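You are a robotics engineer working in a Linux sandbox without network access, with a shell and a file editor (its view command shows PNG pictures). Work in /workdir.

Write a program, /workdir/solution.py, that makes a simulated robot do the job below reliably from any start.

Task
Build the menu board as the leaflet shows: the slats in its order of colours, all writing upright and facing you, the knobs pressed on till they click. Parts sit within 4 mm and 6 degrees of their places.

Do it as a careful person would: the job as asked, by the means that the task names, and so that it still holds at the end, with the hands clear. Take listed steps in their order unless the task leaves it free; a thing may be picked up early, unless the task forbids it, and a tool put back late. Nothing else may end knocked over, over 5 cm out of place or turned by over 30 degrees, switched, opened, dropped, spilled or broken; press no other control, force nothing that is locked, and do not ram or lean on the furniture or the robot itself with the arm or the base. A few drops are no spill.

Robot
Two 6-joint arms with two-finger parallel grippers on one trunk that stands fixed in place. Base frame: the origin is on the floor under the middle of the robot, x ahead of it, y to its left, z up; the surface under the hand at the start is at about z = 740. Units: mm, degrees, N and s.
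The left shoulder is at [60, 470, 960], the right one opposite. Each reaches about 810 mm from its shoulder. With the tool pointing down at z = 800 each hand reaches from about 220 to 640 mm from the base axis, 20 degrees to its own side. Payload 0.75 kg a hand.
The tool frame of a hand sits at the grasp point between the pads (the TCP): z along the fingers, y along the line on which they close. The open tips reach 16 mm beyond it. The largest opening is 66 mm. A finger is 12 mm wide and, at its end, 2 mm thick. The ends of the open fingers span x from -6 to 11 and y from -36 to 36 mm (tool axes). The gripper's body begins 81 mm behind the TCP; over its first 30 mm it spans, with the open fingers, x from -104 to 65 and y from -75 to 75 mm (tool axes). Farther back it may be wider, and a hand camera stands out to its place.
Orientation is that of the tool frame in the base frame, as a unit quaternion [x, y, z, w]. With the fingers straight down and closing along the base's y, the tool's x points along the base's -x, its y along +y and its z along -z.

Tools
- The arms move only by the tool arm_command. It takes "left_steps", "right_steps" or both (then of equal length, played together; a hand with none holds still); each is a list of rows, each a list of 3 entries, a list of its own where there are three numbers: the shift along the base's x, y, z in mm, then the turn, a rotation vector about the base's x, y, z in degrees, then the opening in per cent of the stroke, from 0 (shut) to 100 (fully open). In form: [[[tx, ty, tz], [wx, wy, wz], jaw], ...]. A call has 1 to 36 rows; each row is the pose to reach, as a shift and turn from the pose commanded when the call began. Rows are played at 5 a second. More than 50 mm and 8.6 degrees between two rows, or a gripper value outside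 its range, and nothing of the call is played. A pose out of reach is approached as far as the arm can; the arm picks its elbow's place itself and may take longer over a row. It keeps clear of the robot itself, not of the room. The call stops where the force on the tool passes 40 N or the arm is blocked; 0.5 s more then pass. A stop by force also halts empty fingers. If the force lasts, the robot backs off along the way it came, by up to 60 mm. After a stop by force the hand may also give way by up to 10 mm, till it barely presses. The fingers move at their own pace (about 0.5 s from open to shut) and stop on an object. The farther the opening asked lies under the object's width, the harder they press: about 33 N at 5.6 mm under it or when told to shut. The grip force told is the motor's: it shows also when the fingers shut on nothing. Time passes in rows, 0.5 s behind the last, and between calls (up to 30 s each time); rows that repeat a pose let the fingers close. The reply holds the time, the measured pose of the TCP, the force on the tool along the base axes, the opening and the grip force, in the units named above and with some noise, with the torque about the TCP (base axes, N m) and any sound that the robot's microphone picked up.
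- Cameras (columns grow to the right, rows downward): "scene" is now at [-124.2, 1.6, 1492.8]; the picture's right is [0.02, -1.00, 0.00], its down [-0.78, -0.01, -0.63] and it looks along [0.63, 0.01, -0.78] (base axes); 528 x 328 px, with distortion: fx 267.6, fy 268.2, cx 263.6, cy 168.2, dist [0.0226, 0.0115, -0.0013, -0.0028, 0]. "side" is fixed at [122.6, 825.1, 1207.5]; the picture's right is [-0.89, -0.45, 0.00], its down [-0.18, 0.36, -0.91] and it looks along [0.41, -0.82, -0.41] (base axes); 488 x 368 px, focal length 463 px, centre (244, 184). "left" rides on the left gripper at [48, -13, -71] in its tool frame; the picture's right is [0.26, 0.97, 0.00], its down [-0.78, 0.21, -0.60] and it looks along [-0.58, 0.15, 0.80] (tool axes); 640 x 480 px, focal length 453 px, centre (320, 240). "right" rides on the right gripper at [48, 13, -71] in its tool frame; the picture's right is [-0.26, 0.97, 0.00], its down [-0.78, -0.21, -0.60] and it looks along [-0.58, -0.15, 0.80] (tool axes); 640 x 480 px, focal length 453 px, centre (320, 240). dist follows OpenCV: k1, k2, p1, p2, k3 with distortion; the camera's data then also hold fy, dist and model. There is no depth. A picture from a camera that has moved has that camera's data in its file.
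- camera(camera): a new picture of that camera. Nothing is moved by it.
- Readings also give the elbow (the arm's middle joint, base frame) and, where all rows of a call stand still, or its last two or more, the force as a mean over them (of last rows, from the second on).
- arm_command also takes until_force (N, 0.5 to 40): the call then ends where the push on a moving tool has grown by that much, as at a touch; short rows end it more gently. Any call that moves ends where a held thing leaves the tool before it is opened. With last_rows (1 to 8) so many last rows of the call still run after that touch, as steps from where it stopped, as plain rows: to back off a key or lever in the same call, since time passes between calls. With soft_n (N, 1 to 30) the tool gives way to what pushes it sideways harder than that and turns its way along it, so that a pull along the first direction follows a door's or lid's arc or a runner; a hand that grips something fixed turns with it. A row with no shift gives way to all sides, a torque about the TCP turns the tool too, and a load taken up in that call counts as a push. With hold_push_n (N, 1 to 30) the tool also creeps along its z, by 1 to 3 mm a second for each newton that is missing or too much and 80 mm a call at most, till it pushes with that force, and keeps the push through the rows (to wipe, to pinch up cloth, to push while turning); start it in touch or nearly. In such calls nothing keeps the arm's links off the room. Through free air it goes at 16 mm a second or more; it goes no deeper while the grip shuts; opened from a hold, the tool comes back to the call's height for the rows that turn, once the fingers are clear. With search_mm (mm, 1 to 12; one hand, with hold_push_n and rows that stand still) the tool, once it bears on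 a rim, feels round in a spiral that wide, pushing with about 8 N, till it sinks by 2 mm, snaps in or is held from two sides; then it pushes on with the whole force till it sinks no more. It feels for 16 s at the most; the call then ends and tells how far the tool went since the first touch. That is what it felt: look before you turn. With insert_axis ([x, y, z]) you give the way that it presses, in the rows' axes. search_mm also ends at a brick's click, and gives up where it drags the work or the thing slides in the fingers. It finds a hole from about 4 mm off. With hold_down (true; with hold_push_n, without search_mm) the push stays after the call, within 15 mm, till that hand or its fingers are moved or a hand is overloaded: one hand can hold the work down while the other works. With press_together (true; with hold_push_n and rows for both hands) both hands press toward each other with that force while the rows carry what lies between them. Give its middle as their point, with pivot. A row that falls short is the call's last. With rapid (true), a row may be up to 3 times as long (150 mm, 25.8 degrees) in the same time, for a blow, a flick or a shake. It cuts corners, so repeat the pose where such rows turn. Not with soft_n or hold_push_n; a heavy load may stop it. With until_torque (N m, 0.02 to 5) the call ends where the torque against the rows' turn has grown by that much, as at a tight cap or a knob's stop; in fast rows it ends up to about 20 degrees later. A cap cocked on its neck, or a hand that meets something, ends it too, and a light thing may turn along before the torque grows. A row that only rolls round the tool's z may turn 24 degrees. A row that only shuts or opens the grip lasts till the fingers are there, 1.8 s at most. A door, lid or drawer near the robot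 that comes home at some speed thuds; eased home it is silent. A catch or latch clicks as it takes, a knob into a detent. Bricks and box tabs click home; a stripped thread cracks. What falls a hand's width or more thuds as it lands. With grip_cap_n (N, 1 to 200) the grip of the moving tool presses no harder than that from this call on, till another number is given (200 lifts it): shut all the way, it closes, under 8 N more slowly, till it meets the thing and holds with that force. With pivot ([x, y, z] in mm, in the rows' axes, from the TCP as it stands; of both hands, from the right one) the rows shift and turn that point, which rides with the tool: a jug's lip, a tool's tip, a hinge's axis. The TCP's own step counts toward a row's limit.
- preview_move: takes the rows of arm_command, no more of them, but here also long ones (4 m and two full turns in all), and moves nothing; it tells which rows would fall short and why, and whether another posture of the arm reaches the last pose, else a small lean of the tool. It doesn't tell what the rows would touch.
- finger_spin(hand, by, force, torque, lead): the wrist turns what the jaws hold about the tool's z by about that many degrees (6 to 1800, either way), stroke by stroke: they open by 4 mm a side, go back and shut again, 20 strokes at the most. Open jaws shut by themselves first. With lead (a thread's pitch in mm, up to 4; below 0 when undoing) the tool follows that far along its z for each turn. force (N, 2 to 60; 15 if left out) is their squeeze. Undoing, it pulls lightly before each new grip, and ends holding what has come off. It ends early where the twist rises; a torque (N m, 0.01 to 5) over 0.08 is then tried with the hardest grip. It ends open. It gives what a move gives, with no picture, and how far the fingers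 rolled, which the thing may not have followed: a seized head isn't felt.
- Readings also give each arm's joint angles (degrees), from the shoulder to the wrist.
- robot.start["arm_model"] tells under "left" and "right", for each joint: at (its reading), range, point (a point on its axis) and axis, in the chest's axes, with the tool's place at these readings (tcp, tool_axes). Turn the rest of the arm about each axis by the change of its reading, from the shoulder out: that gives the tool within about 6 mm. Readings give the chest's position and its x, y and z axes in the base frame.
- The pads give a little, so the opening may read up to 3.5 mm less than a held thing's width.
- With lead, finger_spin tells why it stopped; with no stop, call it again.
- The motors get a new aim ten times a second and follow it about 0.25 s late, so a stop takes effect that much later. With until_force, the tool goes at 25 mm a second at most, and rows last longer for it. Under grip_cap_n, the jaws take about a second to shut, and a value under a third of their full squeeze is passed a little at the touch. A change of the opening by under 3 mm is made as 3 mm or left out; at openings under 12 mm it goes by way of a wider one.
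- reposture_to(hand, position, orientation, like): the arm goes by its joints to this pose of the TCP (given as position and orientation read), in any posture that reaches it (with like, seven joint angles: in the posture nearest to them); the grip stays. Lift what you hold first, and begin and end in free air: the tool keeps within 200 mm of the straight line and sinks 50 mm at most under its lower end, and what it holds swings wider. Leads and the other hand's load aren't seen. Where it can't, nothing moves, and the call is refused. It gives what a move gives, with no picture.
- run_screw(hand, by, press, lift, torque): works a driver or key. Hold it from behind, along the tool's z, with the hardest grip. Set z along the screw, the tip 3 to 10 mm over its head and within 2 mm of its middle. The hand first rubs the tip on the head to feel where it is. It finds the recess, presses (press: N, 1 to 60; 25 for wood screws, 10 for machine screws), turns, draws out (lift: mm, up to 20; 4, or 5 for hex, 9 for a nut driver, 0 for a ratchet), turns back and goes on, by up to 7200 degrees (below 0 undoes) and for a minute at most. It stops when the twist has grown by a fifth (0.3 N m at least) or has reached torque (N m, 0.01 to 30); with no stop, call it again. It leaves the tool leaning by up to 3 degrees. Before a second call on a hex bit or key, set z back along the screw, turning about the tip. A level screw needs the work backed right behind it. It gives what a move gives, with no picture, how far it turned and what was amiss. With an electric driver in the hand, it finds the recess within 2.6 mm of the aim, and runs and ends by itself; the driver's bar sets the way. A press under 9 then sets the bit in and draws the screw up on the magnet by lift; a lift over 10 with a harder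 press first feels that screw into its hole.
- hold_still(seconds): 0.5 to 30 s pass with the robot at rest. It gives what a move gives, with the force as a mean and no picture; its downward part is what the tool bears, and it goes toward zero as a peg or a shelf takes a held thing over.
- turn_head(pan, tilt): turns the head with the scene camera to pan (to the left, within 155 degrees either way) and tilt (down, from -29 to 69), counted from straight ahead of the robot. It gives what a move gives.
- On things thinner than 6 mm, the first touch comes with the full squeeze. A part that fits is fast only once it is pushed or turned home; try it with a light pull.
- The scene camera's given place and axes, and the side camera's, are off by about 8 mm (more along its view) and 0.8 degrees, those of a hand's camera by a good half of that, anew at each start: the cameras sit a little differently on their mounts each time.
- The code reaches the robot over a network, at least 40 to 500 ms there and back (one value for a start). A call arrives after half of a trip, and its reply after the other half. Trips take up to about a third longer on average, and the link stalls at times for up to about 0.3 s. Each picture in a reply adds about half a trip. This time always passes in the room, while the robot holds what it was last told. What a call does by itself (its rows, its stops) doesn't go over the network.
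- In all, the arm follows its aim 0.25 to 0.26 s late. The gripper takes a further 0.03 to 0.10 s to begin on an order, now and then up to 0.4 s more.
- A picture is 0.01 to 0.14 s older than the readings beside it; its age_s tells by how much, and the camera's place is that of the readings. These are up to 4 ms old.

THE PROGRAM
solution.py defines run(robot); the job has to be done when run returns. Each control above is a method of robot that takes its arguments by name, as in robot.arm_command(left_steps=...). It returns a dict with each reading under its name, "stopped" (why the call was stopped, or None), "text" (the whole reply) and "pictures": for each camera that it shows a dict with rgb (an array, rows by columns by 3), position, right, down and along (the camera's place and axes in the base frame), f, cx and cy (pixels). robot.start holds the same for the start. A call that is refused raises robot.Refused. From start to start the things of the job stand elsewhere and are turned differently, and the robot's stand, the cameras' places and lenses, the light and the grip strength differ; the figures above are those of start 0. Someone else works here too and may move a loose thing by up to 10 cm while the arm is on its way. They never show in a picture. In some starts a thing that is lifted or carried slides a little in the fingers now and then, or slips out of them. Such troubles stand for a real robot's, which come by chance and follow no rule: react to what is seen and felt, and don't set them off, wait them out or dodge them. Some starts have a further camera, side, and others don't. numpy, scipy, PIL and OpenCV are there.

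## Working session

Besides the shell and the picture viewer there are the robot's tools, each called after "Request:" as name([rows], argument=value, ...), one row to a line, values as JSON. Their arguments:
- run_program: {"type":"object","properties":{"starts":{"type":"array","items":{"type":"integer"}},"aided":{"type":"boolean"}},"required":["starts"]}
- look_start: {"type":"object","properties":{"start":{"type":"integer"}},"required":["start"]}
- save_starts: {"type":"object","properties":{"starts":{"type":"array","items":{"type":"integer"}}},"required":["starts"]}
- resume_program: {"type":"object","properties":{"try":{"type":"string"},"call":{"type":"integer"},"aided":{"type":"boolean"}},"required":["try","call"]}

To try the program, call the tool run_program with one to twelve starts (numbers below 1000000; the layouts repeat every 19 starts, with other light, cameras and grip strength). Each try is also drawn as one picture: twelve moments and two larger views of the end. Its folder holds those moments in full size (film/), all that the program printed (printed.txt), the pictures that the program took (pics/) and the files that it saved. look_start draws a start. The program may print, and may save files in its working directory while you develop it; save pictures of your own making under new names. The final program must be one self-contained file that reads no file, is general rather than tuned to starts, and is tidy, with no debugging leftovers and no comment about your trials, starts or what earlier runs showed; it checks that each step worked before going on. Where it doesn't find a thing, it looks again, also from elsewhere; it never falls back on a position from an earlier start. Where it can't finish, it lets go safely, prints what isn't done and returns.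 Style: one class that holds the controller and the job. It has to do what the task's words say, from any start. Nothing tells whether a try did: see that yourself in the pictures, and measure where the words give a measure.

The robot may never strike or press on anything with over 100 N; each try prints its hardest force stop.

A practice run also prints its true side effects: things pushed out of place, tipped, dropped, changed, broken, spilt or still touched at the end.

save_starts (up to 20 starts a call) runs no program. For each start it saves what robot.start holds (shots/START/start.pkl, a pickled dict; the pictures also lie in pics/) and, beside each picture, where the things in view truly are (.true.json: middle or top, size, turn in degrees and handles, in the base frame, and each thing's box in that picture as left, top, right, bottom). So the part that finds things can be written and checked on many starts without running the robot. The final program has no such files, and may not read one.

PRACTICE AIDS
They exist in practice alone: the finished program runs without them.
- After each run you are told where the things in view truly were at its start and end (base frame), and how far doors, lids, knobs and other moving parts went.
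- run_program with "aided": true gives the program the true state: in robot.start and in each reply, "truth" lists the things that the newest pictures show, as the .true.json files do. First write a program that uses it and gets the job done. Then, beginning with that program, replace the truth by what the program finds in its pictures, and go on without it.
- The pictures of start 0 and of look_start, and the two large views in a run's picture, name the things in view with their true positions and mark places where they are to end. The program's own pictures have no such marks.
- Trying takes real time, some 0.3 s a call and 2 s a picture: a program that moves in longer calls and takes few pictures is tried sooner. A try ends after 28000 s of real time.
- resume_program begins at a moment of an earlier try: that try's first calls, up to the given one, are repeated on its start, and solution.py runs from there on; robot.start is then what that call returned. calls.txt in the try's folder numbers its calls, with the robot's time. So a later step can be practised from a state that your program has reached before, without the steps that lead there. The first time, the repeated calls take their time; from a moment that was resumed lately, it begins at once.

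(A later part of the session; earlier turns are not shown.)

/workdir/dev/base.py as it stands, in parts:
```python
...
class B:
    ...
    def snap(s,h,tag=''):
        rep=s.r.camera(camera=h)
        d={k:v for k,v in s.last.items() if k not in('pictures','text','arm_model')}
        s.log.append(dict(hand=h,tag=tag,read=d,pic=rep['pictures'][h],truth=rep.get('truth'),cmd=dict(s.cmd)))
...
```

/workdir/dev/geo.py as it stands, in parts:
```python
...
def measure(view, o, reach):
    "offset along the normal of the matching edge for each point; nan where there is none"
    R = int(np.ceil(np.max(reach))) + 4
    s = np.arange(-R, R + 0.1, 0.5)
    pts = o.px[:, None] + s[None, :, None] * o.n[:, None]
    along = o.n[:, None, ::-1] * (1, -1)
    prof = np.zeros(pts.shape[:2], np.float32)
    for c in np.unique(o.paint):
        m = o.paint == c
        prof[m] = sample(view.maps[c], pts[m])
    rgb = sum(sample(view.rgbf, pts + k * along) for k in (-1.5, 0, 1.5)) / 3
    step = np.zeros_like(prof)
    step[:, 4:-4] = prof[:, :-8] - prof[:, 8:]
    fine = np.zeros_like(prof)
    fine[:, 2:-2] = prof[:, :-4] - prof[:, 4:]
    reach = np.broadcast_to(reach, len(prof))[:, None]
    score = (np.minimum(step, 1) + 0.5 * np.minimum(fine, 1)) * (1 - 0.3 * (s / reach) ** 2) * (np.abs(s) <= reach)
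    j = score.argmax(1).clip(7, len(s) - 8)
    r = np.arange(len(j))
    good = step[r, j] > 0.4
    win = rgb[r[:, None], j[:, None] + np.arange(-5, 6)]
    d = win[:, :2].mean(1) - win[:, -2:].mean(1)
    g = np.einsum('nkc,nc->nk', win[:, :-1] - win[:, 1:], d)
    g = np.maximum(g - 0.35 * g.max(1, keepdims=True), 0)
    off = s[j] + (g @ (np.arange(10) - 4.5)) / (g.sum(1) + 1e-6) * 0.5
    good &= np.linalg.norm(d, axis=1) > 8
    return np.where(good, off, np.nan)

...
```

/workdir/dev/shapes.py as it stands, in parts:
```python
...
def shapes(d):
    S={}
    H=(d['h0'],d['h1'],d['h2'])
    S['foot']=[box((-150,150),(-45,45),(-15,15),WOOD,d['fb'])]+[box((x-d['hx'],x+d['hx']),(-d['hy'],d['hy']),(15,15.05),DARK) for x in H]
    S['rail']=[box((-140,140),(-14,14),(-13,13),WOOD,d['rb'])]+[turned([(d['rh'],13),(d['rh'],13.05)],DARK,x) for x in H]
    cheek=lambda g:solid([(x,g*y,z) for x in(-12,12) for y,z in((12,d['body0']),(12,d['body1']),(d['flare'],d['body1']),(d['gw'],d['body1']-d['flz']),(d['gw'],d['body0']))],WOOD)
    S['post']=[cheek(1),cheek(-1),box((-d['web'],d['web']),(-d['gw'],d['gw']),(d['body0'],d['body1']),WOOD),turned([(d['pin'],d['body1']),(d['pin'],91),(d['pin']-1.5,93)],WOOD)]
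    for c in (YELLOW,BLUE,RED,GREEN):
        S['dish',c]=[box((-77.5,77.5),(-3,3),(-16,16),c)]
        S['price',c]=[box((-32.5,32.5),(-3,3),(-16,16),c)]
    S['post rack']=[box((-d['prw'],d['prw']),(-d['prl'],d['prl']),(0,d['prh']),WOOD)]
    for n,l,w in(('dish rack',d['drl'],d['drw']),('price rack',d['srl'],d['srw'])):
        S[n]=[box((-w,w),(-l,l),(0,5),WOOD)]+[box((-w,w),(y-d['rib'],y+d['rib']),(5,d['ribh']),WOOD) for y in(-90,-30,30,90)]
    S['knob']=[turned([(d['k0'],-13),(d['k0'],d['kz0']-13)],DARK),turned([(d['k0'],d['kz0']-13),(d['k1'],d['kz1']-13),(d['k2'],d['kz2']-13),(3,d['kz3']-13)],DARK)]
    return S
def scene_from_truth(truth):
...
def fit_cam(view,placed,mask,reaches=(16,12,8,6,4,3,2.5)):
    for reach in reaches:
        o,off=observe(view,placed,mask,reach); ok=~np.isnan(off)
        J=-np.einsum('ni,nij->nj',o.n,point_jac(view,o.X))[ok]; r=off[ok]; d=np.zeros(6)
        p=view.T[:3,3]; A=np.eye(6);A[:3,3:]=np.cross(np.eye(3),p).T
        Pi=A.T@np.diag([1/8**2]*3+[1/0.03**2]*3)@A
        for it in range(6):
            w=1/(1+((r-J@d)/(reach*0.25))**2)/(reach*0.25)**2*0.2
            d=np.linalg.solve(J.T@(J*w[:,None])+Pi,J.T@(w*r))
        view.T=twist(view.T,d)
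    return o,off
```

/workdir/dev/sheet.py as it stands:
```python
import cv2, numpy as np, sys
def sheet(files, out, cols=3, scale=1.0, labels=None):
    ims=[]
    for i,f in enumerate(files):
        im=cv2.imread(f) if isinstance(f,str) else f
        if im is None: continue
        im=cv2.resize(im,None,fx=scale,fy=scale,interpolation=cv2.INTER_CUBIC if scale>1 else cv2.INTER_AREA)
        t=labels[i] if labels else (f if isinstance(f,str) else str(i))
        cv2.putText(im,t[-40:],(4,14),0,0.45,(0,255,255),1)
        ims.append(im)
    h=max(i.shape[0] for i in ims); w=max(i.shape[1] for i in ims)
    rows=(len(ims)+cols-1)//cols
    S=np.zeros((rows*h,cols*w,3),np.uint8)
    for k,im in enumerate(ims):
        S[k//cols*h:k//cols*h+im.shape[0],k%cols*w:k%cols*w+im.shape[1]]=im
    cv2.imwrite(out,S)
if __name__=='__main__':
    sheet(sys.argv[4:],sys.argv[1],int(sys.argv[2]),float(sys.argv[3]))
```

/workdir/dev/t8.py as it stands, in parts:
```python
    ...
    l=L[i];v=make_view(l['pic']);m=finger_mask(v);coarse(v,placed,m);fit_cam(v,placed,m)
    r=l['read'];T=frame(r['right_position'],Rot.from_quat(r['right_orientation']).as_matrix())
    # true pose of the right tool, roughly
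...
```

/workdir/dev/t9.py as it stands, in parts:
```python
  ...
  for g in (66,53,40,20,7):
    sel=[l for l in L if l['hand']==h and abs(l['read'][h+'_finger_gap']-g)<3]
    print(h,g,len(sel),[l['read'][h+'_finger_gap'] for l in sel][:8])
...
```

View /workdir/dev/a.png

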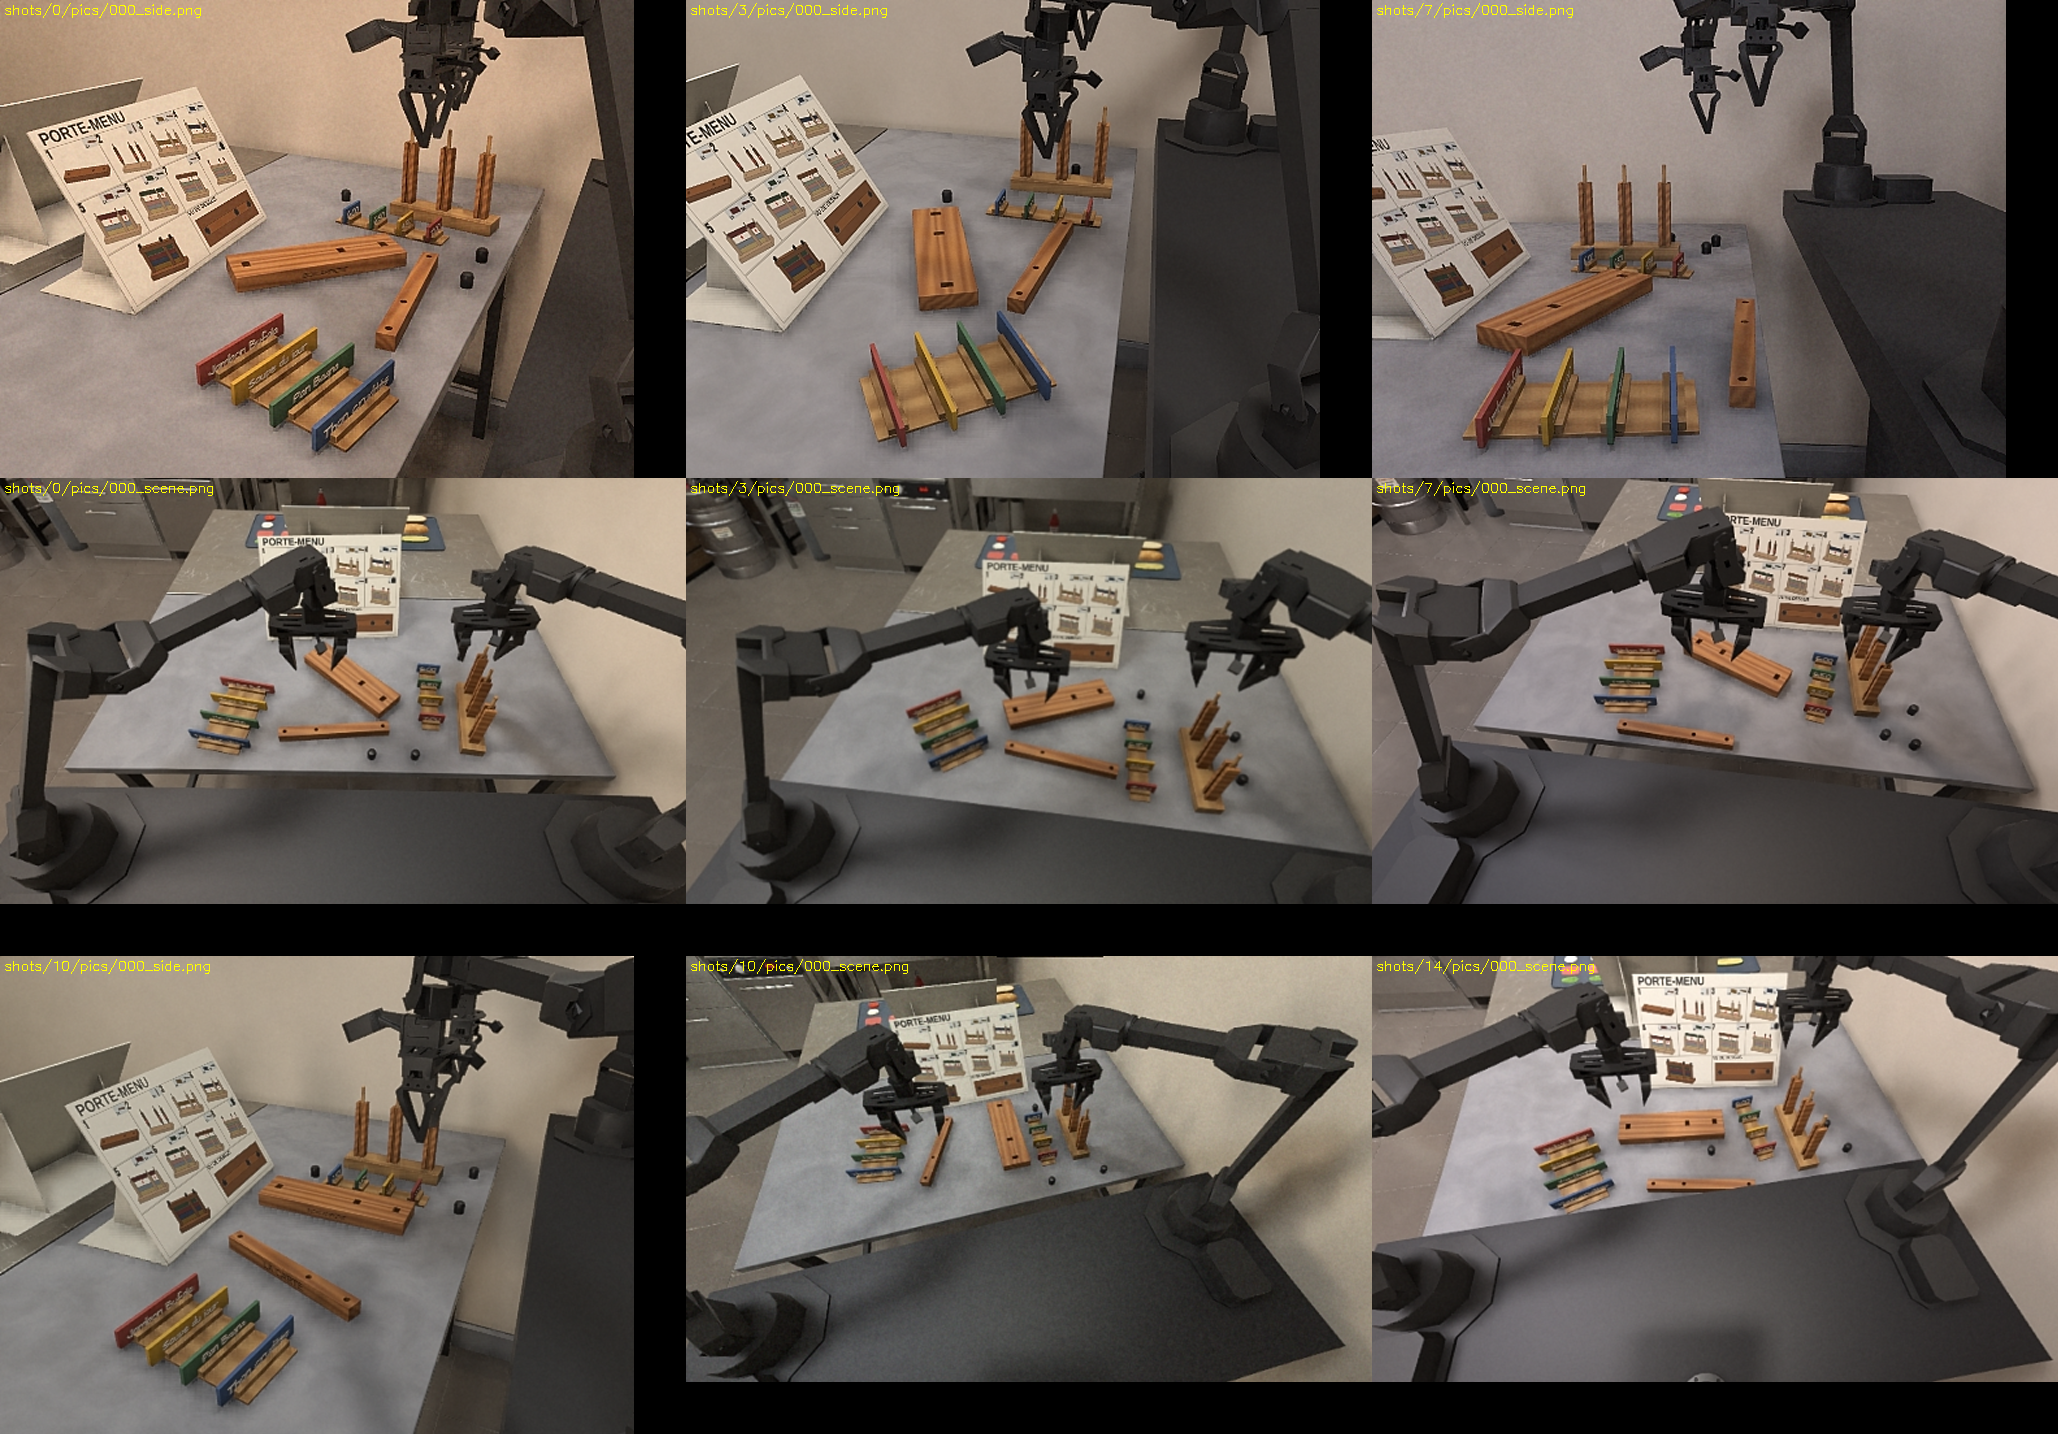

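```bash
mkdir -p /workdir/src; cd /workdir/src; cat > a_geo.py <<'E'
"""Builds the menu board: foot, three posts, four pairs of slats, top rail and three knobs.

The parts' known shapes are fitted to the outlines in the pictures. One Kalman filter holds the parts' places together
with the errors of both arms and of the cameras, so every picture also calibrates the robot. Moves are planned against
these estimates and corrected for the joints' friction. Lengths are in mm, angles in radians unless a name says otherwise.
"""
import itertools
from types import SimpleNamespace as Record

import cv2
import numpy as np
from scipy.spatial import ConvexHull
from scipy.spatial.transform import Rotation

DEG = np.pi / 180
X, Y, Z = np.eye(3)
TABLE = 740.0
WOOD, YELLOW, BLUE, RED, GREEN, COLOURED, DARK, PLAIN = range(8)
COLOURS = {YELLOW: "yellow", BLUE: "blue", RED: "red", GREEN: "green"}
HOLES = (-124.0, 45.0, 124.0)


# ---------------------------------------------------------------- frames

def rot(vector):
    return Rotation.from_rotvec(vector).as_matrix()


def rotvec(R):
    return Rotation.from_matrix(R).as_rotvec()


def frame(p=(0, 0, 0), R=np.eye(3)):
    """Homogeneous frame(s); p and R may be stacks."""
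    p = np.asarray(p, float)
    T = np.zeros(np.broadcast_shapes(p.shape[:-1], R.shape[:-2]) + (4, 4))
    T[..., :3, :3], T[..., :3, 3], T[..., 3, 3] = R, p, 1
    return T


def turn(axis, angle):
    return frame(R=rot(np.multiply.outer(angle, axis)))


def inv(T):
    R = np.swapaxes(T[..., :3, :3], -1, -2)
    return frame(-(R @ T[..., :3, 3:])[..., 0], R)


def apply(T, points):
    return np.asarray(points, float) @ np.swapaxes(T[..., :3, :3], -1, -2) + T[..., None, :3, 3]


def adjoint(T):
    """Takes a small shift and turn in T's own axes to a twist about the base origin."""
    R = T[:3, :3]
    return np.block([[R, np.cross(T[:3, 3], R.T).T], [np.zeros((3, 3)), R]])


def apart(A, B):
    """Distance and angle between two frames."""
    return np.linalg.norm(A[:3, 3] - B[:3, 3]), np.linalg.norm(rotvec(A[:3, :3] @ B[:3, :3].T))


def between(A, B, share):
    """Frames on the straight way from A to B."""
    share = np.asarray(share, float)[:, None]
    return frame(A[:3, 3] + share * (B - A)[:3, 3], rot(share * rotvec(B[:3, :3] @ A[:3, :3].T)) @ A[:3, :3])


def heading(T):
    return np.arctan2(T[1, 0], T[0, 0])


def wrap(angle):
    return (angle + np.pi) % (2 * np.pi) - np.pi


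def spread(shift, degrees):
    """Standard deviations of a pose along and about its own axes."""
    return np.r_[np.broadcast_to(shift, 3), np.broadcast_to(degrees, 3) * DEG]


# ---------------------------------------------------------------- shapes

def solid(points, paint):
    points = np.array(points, float)
    hull = ConvexHull(points)
    faces = hull.equations
    edges = [(*np.delete(hull.simplices[f], k), f, g) for f, near in enumerate(hull.neighbors)
             for k, g in enumerate(near) if g > f and faces[f, :3] @ faces[g, :3] < 0.99999]
    middle = (points.min(0) + points.max(0)) / 2
    return Record(points=points, faces=faces, edges=np.array(edges), planes=np.unique(faces.round(6), axis=0), paint=paint,
                  middle=middle, half=points.max(0) - middle, radius=np.linalg.norm(points - middle, axis=1).max())


def box(x, y, z, paint, bevel=0.0):
    corners = np.array(list(itertools.product(x, y, z)), float)
    if bevel:
        inward = np.sign(corners.mean(0) - corners) * bevel
        corners = np.vstack([corners + inward * axes for axes in 1 - np.eye(3)])
    return solid(corners, paint)


def round_solid(profile, paint, x=0.0):
    angles = np.arange(16) * np.pi / 8
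    return solid([(x + r * np.cos(a), r * np.sin(a), z) for r, z in profile for a in angles], paint)


def slat_rack(half_width):
    ribs = [box((-half_width, half_width), (y - 11.65, y + 11.65), (5, 15.2), WOOD) for y in (-90, -30, 30, 90)]
    return [box((-half_width, half_width), (-115, 115), (0, 5), WOOD)] + ribs


def shape(kind, paint=None):
    """The convex solids of a thing in its own frame: x along its length, z up, the writing towards -y."""
    if kind == "foot":
        return [box((-150, 150), (-45, 45), (-15, 15), WOOD, 1.5)] + [box((x - 6.7, x + 6.7), (-9.5, 9.5), (15, 15.05), DARK) for x in HOLES]
    if kind == "rail":
        return [box((-140, 140), (-14, 14), (-13, 13), WOOD, 0.4)] + [round_solid([(5.2, 13), (5.2, 13.05)], DARK, x) for x in HOLES]
    if kind == "post":
        cheek = ((12, -73), (12, 55.8), (5.5, 55.8), (3.75, 49.8), (3.75, -73))
        return [solid([(x, side * y, z) for x in (-12, 12) for y, z in cheek], WOOD) for side in (-1, 1)] + [
            box((-5.5, 5.5), (-3.75, 3.75), (-73, 55.8), WOOD), round_solid([(4, 55.8), (4, 91), (2.5, 93)], WOOD),
            box((-6, 6), (-9, 9), (-93, -73), WOOD)]
    if kind == "knob":
        return [round_solid([(10.35, -13), (10.35, -2.7)], DARK), round_solid([(10.35, -2.7), (11.25, 3.2), (9.4, 10), (3, 12.6)], DARK)]
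    if kind in ("dish", "price"):
        half = 77.5 if kind == "dish" else 32.5
        return [box((-half, half), (-3, 3), (-16, 16), paint)]
    if kind == "post rack":
        return [box((-28, 28), (-110, 110), (0, 26), WOOD)]
    return slat_rack(54.2 if kind == "dish rack" else 22.5)


FINGER = dict(tip=16.0, x0=-4.0, x1=6.0, thick=1.5, base=-30.0, b0=-25.0, b1=28.0, inner=3.0, outer=18.0)


def finger_shapes(gap):
    """Both fingers in the tool frame: a wedge each, and the bulge at its root."""
    F = FINGER
    wedge = [(x, y, F["tip"]) for x in (F["x0"], F["x1"]) for y in (0, F["thick"])] + [
        (x, y, F["base"]) for x in (F["b0"], F["b1"]) for y in (F["inner"], F["outer"])]
    bulge = [(x, y, z) for x, z in ((-30, -27), (30, -27), (37, -36), (37, -48), (23, -65), (-23, -65), (-35, -42)) for y in (1.5, 25)]
    return [solid([(x, side * (gap / 2 + y), z) for x, y, z in points], paint)
            for side in (-1, 1) for points, paint in ((wedge, DARK), (bulge, PLAIN))]


# ---------------------------------------------------------------- pictures

def ramp(value, low, high):
    return np.clip((value - low) / (high - low), 0, 1)


def colour_cast(rgb):
    """Log colour ratios of the commonest near-grey, which is the table's."""
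    pixels = cv2.GaussianBlur(rgb.astype(np.float32), (0, 0), 1.5)[::3, ::3].reshape(-1, 3) + 4
    ratios = np.log(pixels[:, ::2] / pixels[:, 1:2])[pixels.mean(1) > 60]
    grey = np.zeros(2)
    for radius in (0.25, 0.12, 0.07, 0.07):
        near = np.linalg.norm(ratios - grey, axis=1) < radius
        if near.any():
            grey = np.median(ratios[near], axis=0)
    return grey


def paint_maps(rgb, grey):
    """For each paint, how much each pixel looks like it."""
    image = cv2.GaussianBlur(rgb.astype(np.float32), (0, 0), 0.8) + 4
    u = np.log(image[..., 0] / image[..., 1]) - np.float32(grey[0])
    v = np.log(image[..., 2] / image[..., 1]) - np.float32(grey[1])
    light = image.mean(2)
    strength, hue = np.hypot(u, v) * ramp(light, 10, 34), np.degrees(np.arctan2(v, u))
    bands = ((-51, 18, 0.2, 0.36), (-80, 11, 0.4, 0.6), (125, 35, 0.08, 0.2), (-8, 22, 0.25, 0.45), (-135, 32, 0.15, 0.3))
    maps = [ramp(np.abs((hue - middle + 180) % 360 - 180), half + 4, half - 4) * ramp(strength, low, high) for middle, half, low, high in bands]
    return np.stack(maps + [np.max(maps[1:], axis=0), -np.log(light) / 0.7]).astype(np.float32)


def project(view, points):
    """Pixels and depths of points."""
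    local = (points - view.T[:3, 3]) @ view.T[:3, :3]
    x, y = np.moveaxis(local[..., :2] / np.maximum(local[..., 2:], 1.0), -1, 0)
    if view.dist is not None:
        k1, k2, p1, p2, k3 = view.dist
        r2 = np.minimum(x * x + y * y, 3)
        gain = 1 + r2 * (k1 + r2 * (k2 + r2 * k3))
        x, y = x * gain + 2 * p1 * x * y + p2 * (r2 + 2 * x * x), y * gain + p1 * (r2 + 2 * y * y) + 2 * p2 * x * y
    return np.stack([x, y], -1) * view.f + view.centre, local[..., 2]


def pixel_motion(view, points):
    """How the points' pixels move under a twist about the base origin, (n, 2, 6)."""
    local = (points - view.T[:3, 3]) @ view.T[:3, :3]
    slope = (view.T[:3, :2].T - (local[:, :2] / local[:, 2:])[:, :, None] * view.T[:3, 2]) * (view.f / local[:, 2:])[:, :, None]
    return np.concatenate([slope, np.cross(points[:, None], slope)], 2)


def in_picture(view, px, depth, border=5):
    return (depth > 20) & (px >= border).all(-1) & (px < np.array(view.size) - border).all(-1)


def cast(eye, rays, placed):
    """Distance (in ray lengths) and index of the first solid that each ray meets."""
    nearest, which = np.full(len(rays), np.inf), np.full(len(rays), -1)
    unit = rays / np.linalg.norm(rays, axis=1, keepdims=True)
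    for k, (body, T) in enumerate(placed):
        origin = (eye - T[:3, 3]) @ T[:3, :3]
        towards = T[:3, :3] @ (body.middle - origin)
        i = np.flatnonzero(towards @ towards - np.maximum(unit @ towards, 0) ** 2 < body.radius ** 2)
        if len(i):
            slope = rays[i] @ (T[:3, :3] @ body.planes[:, :3].T)
            t = -(body.planes[:, :3] @ origin + body.planes[:, 3]) / np.where(np.abs(slope) < 1e-9, 1e-9, slope)
            enter, leave = np.where(slope < 0, t, -np.inf).max(1), np.where(slope >= 0, t, np.inf).min(1)
            hit = (enter < leave) & (enter > 0) & (enter < nearest[i])
            nearest[i[hit]], which[i[hit]] = enter[hit], k
    return nearest, which


def behind_balls(eye, points, balls, beyond=0.0):
    """Which points are covered by one of the balls (x, y, z, radius) that lies less than `beyond` past them."""
    rays = points - eye
    length = np.linalg.norm(rays, axis=-1, keepdims=True)
    towards = balls[:, :3] - eye
    along = (rays / length) @ towards.T
    return (((towards ** 2).sum(1) - along ** 2 < balls[:, 3] ** 2) & (along > 0) & (along < length + beyond)).any(-1)


def some(edges, chosen):
    return Record(**{name: value[chosen] for name, value in vars(edges).items()})


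def outline(view, placed, spacing):
    """Points, `spacing` pixels apart, on the visible outlines where a solid stands against another paint."""
    eye, rows = view.T[:3, 3], [np.zeros((0, 7))]
    for k, (body, T) in enumerate(placed):
        facing = body.faces[:, :3] @ ((eye - T[:3, 3]) @ T[:3, :3]) + body.faces[:, 3] > 0
        rim = body.edges[facing[body.edges[:, 2]] != facing[body.edges[:, 3]]]
        if body.paint == PLAIN or not len(rim):
            continue
        corners = apply(T, body.points) - eye
        a, b = corners[rim[:, 0]], corners[rim[:, 1]]
        side = np.cross(a, b)
        size = np.linalg.norm(side, axis=1) + 1e-9
        pixels = view.f[0] * size / np.linalg.norm(a + b, axis=1) * 2 / np.maximum((a + b) @ view.T[:3, 2] / 2, 40)
        count = (pixels / spacing + np.arange(len(rim)) * 0.618 % 1).astype(int)
        i = np.repeat(np.arange(len(rim)), count)
        share = (np.arange(len(i)) - (np.cumsum(count) - count)[i] + 0.5) / count[i]
        side *= (-np.sign(side @ (corners.mean(0))) / size)[:, None]
        rows.append(np.column_stack([eye + a[i] + share[:, None] * (b - a)[i], side[i], np.full(len(i), k)]))
    rows = np.vstack(rows)
    px, depth = project(view, rows[:, :3])
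    shown = in_picture(view, px, depth)
    rows, depth = rows[shown], depth[shown]
    points, side, index = rows[:, :3], rows[:, 3:6], rows[:, 6].astype(int)
    normal = side @ view.T[:3, :2]
    normal /= np.linalg.norm(normal, axis=1, keepdims=True)
    pixel = side * (depth / view.f[0])[:, None]
    paints = np.array([body.paint for body, _ in placed] + [-1])
    _, inner = cast(eye, points - 1.5 * pixel - eye, placed)
    distance, outer = cast(eye, points + 3 * pixel - eye, placed)
    edges = Record(points=points, normal=normal, solid=index, paint=paints[index], depth=depth)
    return some(edges, (inner == index) & (distance > 0.97) & (paints[outer] != paints[index]))


def contrast(view, edges, px, width):
    """How much more of its paint lies just inside than just outside of each outline point, for stacks of trial pixels."""
    def paint_at(where):
        column, row = (np.clip(where[..., k] + 0.5, 0, view.size[k] - 1).astype(int) for k in (0, 1))
        return view.maps[edges.paint, row, column]
    return np.clip(paint_at(px - width * edges.normal) - paint_at(px + width * edges.normal), -0.5, 1)


def edge_offsets(view, edges, px, reach):
    """How far along its normal, within `reach` pixels, each outline point finds its edge; nan where there is none."""
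    def sample(image, where):
        where = where.astype(np.float32)
        return cv2.remap(image, where[..., 0], where[..., 1], cv2.INTER_LINEAR, borderMode=cv2.BORDER_REPLICATE)
    span = np.ceil(reach.max()) + 4
    steps = np.arange(-span, span + 0.1, 0.5)
    line = px[:, None] + steps[:, None] * edges.normal[:, None]
    profile = np.zeros(line.shape[:2], np.float32)
    for paint in np.unique(edges.paint):
        profile[edges.paint == paint] = sample(view.maps[paint], line[edges.paint == paint])
    broad, sharp = np.zeros_like(profile), np.zeros_like(profile)
    broad[:, 4:-4], sharp[:, 2:-2] = profile[:, :-8] - profile[:, 8:], profile[:, :-4] - profile[:, 4:]
    share = steps / reach[:, None]
    best = ((np.minimum(broad, 1) + 0.5 * np.minimum(sharp, 1)) * (1 - 0.3 * share ** 2) * (np.abs(share) <= 1)).argmax(1).clip(7, len(steps) - 8)
    each = np.arange(len(best))
    window = line[each[:, None], best[:, None] + np.arange(-5, 6)]
    tangent = edges.normal[:, None, ::-1] * (1, -1)
    colours = sum(sample(view.rgb, window + k * tangent) for k in (-1.5, 0, 1.5)) / 3
    change = colours[:, :2].mean(1) - colours[:, -2:].mean(1)
    slope = np.einsum("nkc,nc->nk", colours[:, :-1] - colours[:, 1:], change)
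    slope = np.maximum(slope - 0.35 * slope.max(1, keepdims=True), 0)
    offset = steps[best] + 0.5 * (slope @ (np.arange(10) - 4.5)) / (slope.sum(1) + 1e-6)
    return np.where((broad[each, best] > 0.4) & (np.linalg.norm(change, axis=1) > 8), offset, np.nan)


# ---------------------------------------------------------------- arms

UPPER_ARM, FOREARM, HAND = 305.9, 300.0, 199.8
CROOK = np.arctan2(60, 300)


def forward(q, stretch=(0, 0)):
    """For joint angles (n, 6): the tool frames, and a point on and the direction of each joint's axis, from the shoulder."""
    links = ((Z, 0 * Z), (Y, (UPPER_ARM + stretch[0]) * np.array([np.sin(CROOK), 0, np.cos(CROOK)])),
             (Y, (FOREARM + stretch[1]) * Z), (Z, 0 * Z), (Y, 0 * Z), (Z, HAND * Z))
    R, p, points, axes = np.eye(3), np.zeros((len(q), 3)), [], []
    for angle, (axis, link) in zip(q.T, links):
        R = R @ rot(angle[:, None] * axis)
        points.append(p)
        axes.append(R @ axis)
        p = p + R @ link
    return frame(p, R), np.stack(points, 1), np.stack(axes, 1)


def inverse(T, stretch=(0, 0)):
    """Joint angles, elbow up, for tool frames (n, 4, 4) given from the shoulder; out of reach, the arm is straight."""
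    upper, fore = UPPER_ARM + stretch[0], FOREARM + stretch[1]
    wrist = T[:, :3, 3] - HAND * T[:, :3, 2]
    waist, far = np.arctan2(wrist[:, 1], wrist[:, 0]), np.linalg.norm(wrist, axis=1)
    slope = np.arccos(wrist[:, 2] / far)
    raised = slope - np.arccos(np.clip((upper ** 2 + far ** 2 - fore ** 2) / (2 * upper * far), -1, 1)) - CROOK
    lowered = slope + np.arccos(np.clip((fore ** 2 + far ** 2 - upper ** 2) / (2 * fore * far), -1, 1))
    M = rot(-lowered[:, None] * Y) @ rot(-waist[:, None] * Z) @ T[:, :3, :3]
    return np.column_stack([waist, raised, lowered - raised, np.arctan2(M[:, 1, 2], M[:, 0, 2]),
                            np.arccos(np.clip(M[:, 2, 2], -1, 1)), np.arctan2(M[:, 2, 1], -M[:, 2, 0])])


def weight_levers(q):
    """The lever (in metres) of the hand's weight about each joint."""
    T, points, axes = forward(q)
    return -np.cross(axes, apply(T, [(-10, 0, -120)]) - points)[..., 2] / 1000


E
cat > b_est.py <<'E'
class MenuBoard:
    """The controller and the job."""

    def __init__(self, robot):
        self.robot = robot
        self.reading = robot.start
        self.x, self.P = np.zeros(0), np.zeros((0, 0))
        self.things, self.greys = [], {}
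        self.random = np.random.default_rng(0)
        self.scene = self.node("scene", None, np.eye(4), spread((6, 6, 12), 0.8))
        self.left, self.right = self.hands = [self.make_hand(name) for name in ("left", "right")]

    # ------------------------------------------------------------ estimates

    def node(self, kind, parent, pose, sigma, **more):
        """A frame that rides on `parent`, with its own errors among the filter's unknowns."""
        n = len(self.x)
        self.x, self.P = np.pad(self.x, (0, len(sigma))), np.pad(self.P, (0, len(sigma)))
        node = Record(kind=kind, parent=parent, pose=pose, slot=slice(n, len(self.x)), **more)
        self.loosen(node, sigma)
        return node

    def make_hand(self, name):
        shoulder = np.add(self.reading["chest position"], self.reading["arm_model"][name]["point"][1])
        hand = Record(name=name, shoulder=frame(shoulder), side=1 if name == "right" else -1, load=None, mounts=[], jaw=100.0)
        hand.base = self.node("base", None, hand.shoulder, spread(5, (0.5, 0.5, 0.1)))
        joint_errors = np.r_[np.array([1.2, 1.2, 1.5, 3, 3, 3, 0.1, 2, 2, 4, 4, 1]) * DEG, 1.5, 1.5]
        hand.arm = self.node("arm", hand.base, None, joint_errors, hand=hand)
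        hand.tool = self.node("tool", hand.arm, np.eye(4), self.WANDER, solids=[], hand=hand)
        hand.camera = self.node("camera", hand.tool, np.eye(4), spread((4.5, 4.5, 7), 0.5))
        hand.command = self.read_pose(hand)
        hand.q, hand.gap = self.read_joints(hand), self.reading[name + "_finger_gap"]
        return hand

    WANDER = spread(0.6, 0.13)

    def loosen(self, node, sigma):
        self.P[node.slot, node.slot] += np.diag(np.square(sigma))

    def attach(self, thing, parent, pose, sigma):
        """From now on the thing rides on `parent` (None: the room) at `pose`."""
        thing.parent, thing.pose = parent, pose
        self.x[thing.slot] = self.P[thing.slot] = self.P[:, thing.slot] = 0
        self.loosen(thing, sigma)

    def add(self, kind, parent, pose, sigma, paint=None):
        thing = self.node(kind, parent, pose, sigma, solids=shape(kind, paint), paint=paint)
        self.things.append(thing)
        return thing

    def locate(self, node, x):
        """The node's frame in the room, and its twist per unknown."""
        if node is None:
            return np.eye(4), np.zeros((6, len(x)))
        T, J = self.locate(node.parent, x)
        error = x[node.slot]
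        if node.kind == "arm":
            q = node.hand.q[None]
            levers = weight_levers(q + error[:6])[0]
            tool, points, axes = (value[0] for value in forward(q + error[:6] + error[6:12] * levers, error[12:]))
            twists = np.c_[np.cross(points, axes), axes]
            lengths = np.c_[np.diff(points[1:4], axis=0) / FOREARM, np.zeros((2, 3))]
            J[:, node.slot] = adjoint(T) @ np.vstack([twists, twists * levers[:, None], lengths]).T
            return T @ tool, J
        T = T @ node.pose
        J[:, node.slot] = adjoint(T @ frame(error[:3]))
        return T @ frame(error[:3], rot(error[3:])), J

    def where(self, node):
        return self.locate(node, self.x)[0]

    def doubt(self, thing, other):
        """The largest standard deviation, in mm, of the thing's corners against another node."""
        (T, J), (_, K) = self.locate(thing, self.x), self.locate(other, self.x)
        corners = apply(T, np.vstack([body.points for body in thing.solids])[::3])
        motion = np.concatenate([np.broadcast_to(np.eye(3), (len(corners), 3, 3)), np.cross(corners[:, None], np.eye(3))], 2)
        return np.sqrt(np.einsum("nij,jk,nik->ni", motion, (J - K) @ self.P @ (J - K).T, motion).max())

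    def read_pose(self, hand):
        return frame(self.reading[hand.name + "_position"], Rotation.from_quat(self.reading[hand.name + "_orientation"]).as_matrix())

    def read_joints(self, hand):
        return inverse(inv(hand.shoulder) @ self.read_pose(hand)[None])[0]

    def moved_to(self, hand, q):
        """Takes new joint readings. What the arm's model leaves unexplained fades with the way gone."""
        keep = np.exp(-0.02 - np.linalg.norm((q - hand.q) / (np.array([15, 15, 15, 40, 40, 40]) * DEG)))
        slot = hand.tool.slot
        self.x[slot] *= keep
        self.P[slot] *= keep
        self.P[:, slot] *= keep
        self.loosen(hand.tool, self.WANDER * np.sqrt(1 - keep ** 2))
        hand.q = q

    # ------------------------------------------------------------ seeing

    def picture(self, hand=None):
        """A new picture from a hand's camera or, with no hand, from the head's."""
        name = hand.name if hand else "scene"
        data = self.robot.camera(camera=name)["pictures"][name]
        told = frame(data["position"], Rotation.from_matrix(np.column_stack([data["right"], data["down"], data["along"]])).as_matrix())
        if hand:
            hand.mounts.append(inv(self.read_pose(hand)) @ told)
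            mount = np.median(hand.mounts, axis=0)
            hand.camera.pose = frame(mount[:3, 3], Rotation.from_matrix(mount[:3, :3]).as_matrix())
            self.moved_to(hand, inverse(inv(hand.shoulder) @ (told @ inv(hand.camera.pose))[None])[0])
            hand.tool.solids = finger_shapes(hand.gap)
        else:
            self.scene.pose = told
        self.greys.setdefault(name, []).append(colour_cast(data["rgb"]))
        camera = hand.camera if hand else self.scene
        return Record(hand=hand, camera=camera, T=self.where(camera), size=data["rgb"].shape[1::-1], rgb=data["rgb"].astype(np.float32),
                      f=np.array([data["f"], data.get("fy", data["f"])]), centre=np.array([data["cx"], data["cy"]]) - 0.5, dist=data.get("dist"),
                      maps=paint_maps(data["rgb"], np.median(self.greys[name], axis=0)), spacing=6 if hand else 2.5, matched={})

    def expected_edges(self, view, things, x):
        """The outline points that these things should show, each in its thing's frame."""
        view.T = self.locate(view.camera, x)[0]
        everything = self.things + [view.hand.tool] * bool(view.hand)
        frames = [self.locate(thing, x)[0] for thing in everything]
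        placed = [(body, T) for thing, T in zip(everything, frames) for body in thing.solids]
        owners = np.array([k for k, thing in enumerate(everything) for _ in thing.solids], int)
        wanted = np.array([next((i for i, other in enumerate(things) if other is thing), -1) for thing in everything], int)
        edges = outline(view, placed, view.spacing)
        owner = owners[edges.solid]
        edges.owner = wanted[owner]
        edges.local = np.einsum("nj,nji->ni", edges.points - np.array(frames)[owner, :3, 3], np.array(frames)[owner, :3, :3])
        return some(edges, (edges.owner >= 0) & ~self.hidden_by_robot(view, edges.points))

    def hidden_by_robot(self, view, points):
        return np.zeros(len(points), bool)

    def predict(self, view, things, edges, x):
        """The outline points' pixels, and how they move per unknown, (n, 2, unknowns)."""
        view.T, camera = self.locate(view.camera, x)
        px, motion = np.zeros((len(edges.owner), 2)), np.zeros((len(edges.owner), 2, len(x)))
        for k in np.unique(edges.owner):
            T, J = self.locate(things[k], x)
            points = apply(T, edges.local[edges.owner == k])
            px[edges.owner == k], motion[edges.owner == k] = project(view, points)[0], pixel_motion(view, points) @ (J - camera)
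        return px, motion

    def line_up(self, view, things, edges):
        """A first guess for the unknowns: the best contrast on a grid along the three most doubtful directions."""
        edges = some(edges, slice(None, None, len(edges.owner) // 120 + 1))
        px, motion = self.predict(view, things, edges, self.x)
        A = np.einsum("ni,nij->nj", edges.normal, motion)
        power, modes = np.linalg.eigh(A @ self.P @ A.T)
        directions = self.P @ A.T @ modes[:, -3:] / np.sqrt(np.maximum(power[-3:], 1e-9))
        pixels = np.sqrt(np.maximum(power[-3:], 0) / len(A))
        step = max(view.spacing / 2, np.prod(6 * pixels + 1) ** (1 / 3) / 32)
        trials = np.array(list(itertools.product(*(np.linspace(-3, 3, 2 * int(3 * p / step) + 1) * (3 * p > step) for p in pixels))))
        trials = trials[(trials ** 2).sum(1) < 14]
        moved = px.astype(np.float32) + (trials @ (motion @ directions).reshape(-1, 3).T).reshape(len(trials), -1, 2).astype(np.float32)
        score = contrast(view, edges, moved, 1.2 * step).mean(1) - 0.004 * (trials ** 2).sum(1)
        return self.x + directions @ trials[score.argmax()]

    def match(self, view, things):
        """Fits the things' outlines to the picture, and learns from those that then lie on their edges."""
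        edges = self.expected_edges(view, things, self.x)
        if len(edges.owner) < 10:
            return
        x, trusted = self.line_up(view, things, edges), np.ones(len(things), bool)
        for stage, reach in enumerate((12, 9, 6, 4, 3, 3, 3)):
            if stage in (0, 3):
                edges = self.expected_edges(view, things, x)
                if len(edges.owner) < 10:
                    return
            px, motion = self.predict(view, things, edges, x)
            A = np.einsum("ni,nij->nj", edges.normal, motion)
            noise = np.hypot(0.4, 0.15 * view.f[0] / edges.depth)
            reach = max(3, reach * view.spacing / 6)
            offset = edge_offsets(view, edges, px, np.minimum(reach, 3 + 3 * np.sqrt(((A @ self.P) * A).sum(1))))
            count = np.bincount(edges.owner, minlength=len(things))
            if stage == 5:
                good = np.bincount(edges.owner, np.abs(offset) < 0.3 + 2 * noise, len(things))
                trusted = (good >= 10) & (good >= 0.6 * count)
                view.matched.update({id(thing): (good[k], count[k], trusted[k]) for k, thing in enumerate(things)})
            use = ~np.isnan(offset) & trusted[edges.owner]
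            A, share, scale = A[use], np.minimum(1, 30 / count[edges.owner[use]]), np.maximum(noise[use], (reach - 2) / 3)
            target = offset[use] + A @ (x - self.x)
            for _ in range(3):
                weight = share / scale ** 2 / (1 + ((target - A @ (x - self.x)) / (1.5 * scale)) ** 2)
                P = np.linalg.solve(np.eye(len(x)) + self.P @ (A.T * weight) @ A, self.P)
                x = self.x + P @ (A.T @ (weight * target))
        self.x, self.P = x, (P + P.T) / 2
        view.T = self.where(view.camera)

    def saw(self, view, thing):
        return view.matched.get(id(thing), (0, 0, False))[2]

    def study(self, view):
        """Matches all things in the picture together, then singly those that didn't fit."""
        self.match(view, self.things)
        for thing in self.things:
            if view.matched.get(id(thing), (0, 11))[1] > 10 and not self.saw(view, thing):
                self.match(view, [thing])
        return view

E
cat > ../dev/replay.py <<'E'
import sys,pickle,time
sys.path.insert(0,'/workdir/dev')
def load(parts=('a_geo','b_est')):
    g={}
    exec(compile(''.join(open(f'/workdir/src/{p}.py').read() for p in parts),'core','exec'),g)
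    return g
E
cat > ../dev/t10.py <<'E'
from replay import *
G=load();globals().update(G)
import shapes as SH
np.set_printoptions(precision=2,suppress=True,linewidth=200)
s=int(sys.argv[1])
D=pickle.load(open(f'../runs/004_start{s}/log.pkl','rb'));L=D['log']
class Fake:
    start=dict(L[0]['read'],arm_model=D['model'])
    def camera(self,camera): return {'pictures':{camera:self.pic}}
r=Fake();m=MenuBoard(r)
G['FINGER'].update(tip=22,x0=-12,x1=14,thick=8,b0=-35,b1=38,inner=-6,outer=28)
rng=np.random.default_rng(1)
truth={}
for l in L:
    for t in l['truth']: truth[(t['name'],tuple(t['centre']))]=t
st=[t for t in __import__('json').load(open(f'../shots/{s}/pics/000_scene.true.json'))['things']]
for n,T in SH.scene_from_truth(st):
    T=T@frame(np.r_[rng.normal(0,3,2),0])@turn(Z,rng.normal(0,0.02))
    if isinstance(n,tuple): m.add(n[0],None,T,spread((4,4,0.2),(0.5,0.1,1.5)),n[1])
    else: m.add(n,None,T,spread((4,4,0.1),(0.05,0.05,1.5)))
out=[]
for i,l in enumerate(L):
    if l['hand']=='right' and i>31 and s in(0,3): continue
    h=getattr(m,l['hand']);m.reading=l['read'];r.pic=l['pic'];h.gap=l['read'][h.name+'_finger_gap']
    t=time.time();v=m.picture(h)
    for b in h.tool.solids:b.paint=PLAIN
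    T0=v.T.copy();m.study(v);T1=m.where(h.camera)
    g=np.array([x for x in v.matched.values()]).reshape(-1,3)
    print(i,h.name,'%.2fs'%(time.time()-t),'good %d/%d'%(g[:,0].sum(),g[:,1].sum()),'rej',[(t.kind,int(v.matched[id(t)][0]),int(v.matched[id(t)][1])) for t in m.things if id(t) in v.matched and v.matched[id(t)][1]>15 and not m.saw(v,t)],'step',(T1-T0)[:3,3],round(apart(T0,T1)[1]/DEG,2))
for h in m.hands:
    e=m.x[h.arm.slot];print(h.name,e[:12]/DEG,e[12:],m.x[h.base.slot]/spread(1,1),'mount',m.x[h.camera.slot]/spread(1,1),np.sqrt(np.diag(m.P))[h.camera.slot]/spread(1,1))
pickle.dump({h.name:(h.camera.pose,m.x[h.camera.slot],m.P[h.camera.slot,h.camera.slot]) for h in m.hands},open(f'mount{s}.pkl','wb'))
for t in m.things: T=m.where(t);print(t.kind,T[:3,3],round(heading(T)/DEG,1))
E
cd ../dev; OMP_NUM_THREADS=1 python3 t10.py 6 2>&1 | awk 'NR<22 || NR%6==0 || NR>106' | cut -c1-220
```

```text
0 right 0.39s good 409/477 rej [] step [ 4.39 -1.87 12.51] 3.07
1 right 0.13s good 170/185 rej [] step [ 6.16 -3.91  1.73] 0.32
2 right 0.10s good 14/15 rej [] step [-0.23 -4.03  1.89] 0.46
3 right 0.12s good 220/237 rej [] step [-2.64 -1.15  0.19] 0.38
4 right 0.12s good 201/218 rej [] step [ 1.84 -0.55 -1.84] 0.48
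5 right 0.28s good 0/0 rej [] step [0. 0. 0.] 0.0
6 right 0.27s good 0/0 rej [] step [0. 0. 0.] 0.0
7 right 0.28s good 0/0 rej [] step [0. 0. 0.] 0.0
8 right 0.28s good 0/0 rej [] step [0. 0. 0.] 0.0
9 right 0.12s good 270/282 rej [] step [-0.31 -0.18 -1.56] 0.18
10 right 0.12s good 200/214 rej [] step [ 0.28 -0.75  0.24] 0.19
11 right 0.47s good 407/502 rej [('dish rack', 12, 35), ('price rack', 33, 59)] step [ 1.66 -0.08  0.33] 0.09
12 right 0.12s good 191/208 rej [] step [1.01 0.48 0.89] 0.24
13 right 0.10s good 51/53 rej [] step [-0.12  0.43  0.66] 0.21
14 right 0.11s good 122/128 rej [] step [ 1.22 -0.16 -0.68] 0.12
15 right 0.16s good 120/129 rej [] step [ 0.2  -0.05 -0.08] 0.07
16 right 0.11s good 108/111 rej [] step [ 0.07 -0.11 -0.15] 0.04
17 right 0.17s good 137/147 rej [] step [ 0.07  0.02 -0.11] 0.01
18 right 0.17s good 130/150 rej [] step [-0.85 -0.36  0.69] 0.27
19 right 0.09s good 18/18 rej [] step [ 0.11 -0.22 -0.26] 0.1
20 right 0.20s good 347/381 rej [] step [ 0.46 -0.8  -0.51] 0.18
23 right 0.11s good 123/123 rej [] step [0.61 0.23 0.81] 0.04
29 right 0.10s good 95/98 rej [] step [-0.95 -0.1  -0.03] 0.25
35 right 0.12s good 276/308 rej [] step [-0.03 -0.09 -0.3 ] 0.02
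41 right 0.09s good 11/12 rej [] step [0. 0. 0.] 0.0
47 right 0.11s good 214/254 rej [] step [-0.36 -0.23  0.04] 0.11
53 right 0.11s good 242/246 rej [] step [-0.05  0.11 -0.05] 0.02
59 left 0.10s good 43/43 rej [] step [ 0.27  0.79 -0.24] 0.21
65 left 0.12s good 185/187 rej [] step [ 0.05 -0.47 -0.04] 0.14
71 left 0.12s good 148/149 rej [] step [-0.12 -0.16  0.21] 0.02
77 left 0.11s good 158/161 rej [] step [ 0.24  0.23 -0.55] 0.05
83 left 0.12s good 242/259 rej [] step [ 0.1   0.11 -0.16] 0.04
89 left 0.12s good 204/205 rej [] step [-0.1   0.15 -0.09] 0.01
95 left 0.09s good 27/33 rej [] step [ 0.32 -0.65  0.12] 0.1
101 left 0.15s good 478/511 rej [] step [-0.2  -0.08 -0.34] 0.02
106 left 0.16s good 172/182 rej [] step [-0.04 -0.23  0.16] 0.02
107 left 0.11s good 175/187 rej [] step [ 0.15 -0.08  0.14] 0.03
left [-0.42 -0.01 -0.38  1.41  1.38 -2.18  0.   -0.16 -0.29  1.59  2.02  0.01] [1.9  0.88] [ 0.26  3.43  2.72  0.02  0.46 -0.  ] mount [ 2.89 -0.    0.55 -0.22  0.19  0.03] [0.47 0.56 0.66 0.05 0.29 0.39]
right [-0.88 -0.6   0.77  2.63  0.68 -1.14  0.    0.35 -2.37 -1.26 -0.2  -0.01] [2.72 1.42] [ 0.9  -4.53  0.64  0.15  0.62 -0.  ] mount [ 0.34  8.59 -5.81 -0.19 -0.09 -0.14] [0.47 0.53 0.8  0.04 0.29 0.39]
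foot [493.96 -24.23 755.22] -110.9
rail [294.58  47.38 753.08] -94.2
knob [357.07  64.71 752.82] 108.6
knob [ 301.14 -347.12  752.87] -171.5
knob [ 259.43 -365.92  752.93] -101.5
post [ 389.91 -387.91  839.06] -79.2
post [ 469.17 -373.12  839.16] -79.3
post [ 548.4  -358.22  839.15] -78.7
dish [490.68 316.13 761.01] -70.5
dish [376.96 275.7  760.79] -70.5
dish [547.64 336.16 760.74] -70.5
dish [433.81 295.85 760.89] -70.4
price [ 449.17 -240.78  760.75] -96.0
price [ 569.35 -253.82  760.52] -96.2
price [ 388.89 -234.58  760.85] -96.0
price [ 509.31 -247.44  760.4 ] -96.1
dish rack [462.5  306.25 740.15] -70.4
price rack [ 479.15 -243.89  740.07] -96.0
post rack [ 468.9 -372.9  740. ] -79.3
```

```bash
cd /workdir/dev; export OMP_NUM_THREADS=1; (python3 t10.py 0 | grep mount) & (python3 t10.py 3 | grep mount); wait; cat > t11.py <<'E'
from replay import *
G=load();globals().update(G)
from scipy.optimize import least_squares
from sheet import sheet
np.set_printoptions(precision=2,suppress=True,linewidth=200)
V=[];M=[]
for s in (0,3,6):
    L=pickle.load(open(f'../runs/004_start{s}/log.pkl','rb'))['log'];mt=pickle.load(open(f'mount{s}.pkl','rb'))
    for h in('right','left'):
        M.append(mt[h])
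        for g in (66,53,40,20):
            sel=[l for l in L if l['hand']==h and abs(l['read'][h+'_finger_gap']-g)<3][:8]
            if not sel: continue
            rgb=np.percentile(np.array([l['pic']['rgb'] for l in sel]),80,axis=0).astype(np.float32);p=sel[0]['pic']
            V.append(Record(m=len(M)-1,gap=np.mean([l['read'][h+'_finger_gap'] for l in sel]),size=(640,480),rgb=rgb,f=np.array([p['f']]*2),centre=np.array([319.5,239.5]),dist=None,maps=paint_maps(rgb,(0,0))))
    del L
pickle.dump((V,M),open('fing.pkl','wb'))
ims=[]
for v in V[::3][:6]:
    T,e,_=M[v.m];v.T=T@frame(e[:3],rot(e[3:]))
    im=(255*(v.rgb[:,:,::-1]/255)**0.55).astype(np.uint8).copy()
    for b in finger_shapes(v.gap):
        px=project(v,b.points)[0]
        for a,c,_,_ in b.edges: cv2.line(im,tuple(px[a].astype(int)),tuple(px[c].astype(int)),(0,255,0) if b.paint==DARK else (0,0,255),1)
    ims.append(im)
sheet(ims,'a.png',3,1)
E
python3 t11.py
```

```text
left [ 0.23  0.5  -0.37 -0.74 -1.88  2.42  0.   -0.45  1.76  0.78 -1.16  0.  ] [2.04 1.78] [-7.11  4.16  3.03  0.04 -0.39 -0.  ] mount [ 0.16 -4.64 -2.82 -0.01 -0.09  0.01] [0.51 0.59 0.67 0.05 0.29 0.39]
right [ 1.46 -0.59  0.01 -4.33 -2.09  3.99  0.    0.06 -0.4   0.01 -0.86  0.01] [1.57 1.41] [-9.53 -0.03 -0.51 -0.22  0.52  0.01] mount [-2.21 -2.15  2.51  0.08 -0.38 -0.12] [0.47 0.7  1.05 0.04 0.29 0.39]
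left [-0.03  0.23 -0.06  0.88  1.46 -3.31  0.   -0.62 -0.23 -0.8   0.92 -0.01] [0.11 0.16] [ 1.44 -1.52  3.06  0.18  0.31  0.  ] mount [-0.18  1.39 -3.39  0.24 -0.02 -0.09] [0.47 0.56 0.67 0.05 0.29 0.39]
right [ 0.47  0.45 -0.54 -0.95 -2.2  -2.1   0.   -0.49  0.38  2.09 -0.96 -0.01] [2.37 1.28] [-10.94  -3.95   2.86  -0.15   0.17   0.  ] mount [ 1.96 -1.42 -5.14 -0.11  0.03 -0.08] [0.52 0.78 1.03 0.05 0.29 0.39]
```

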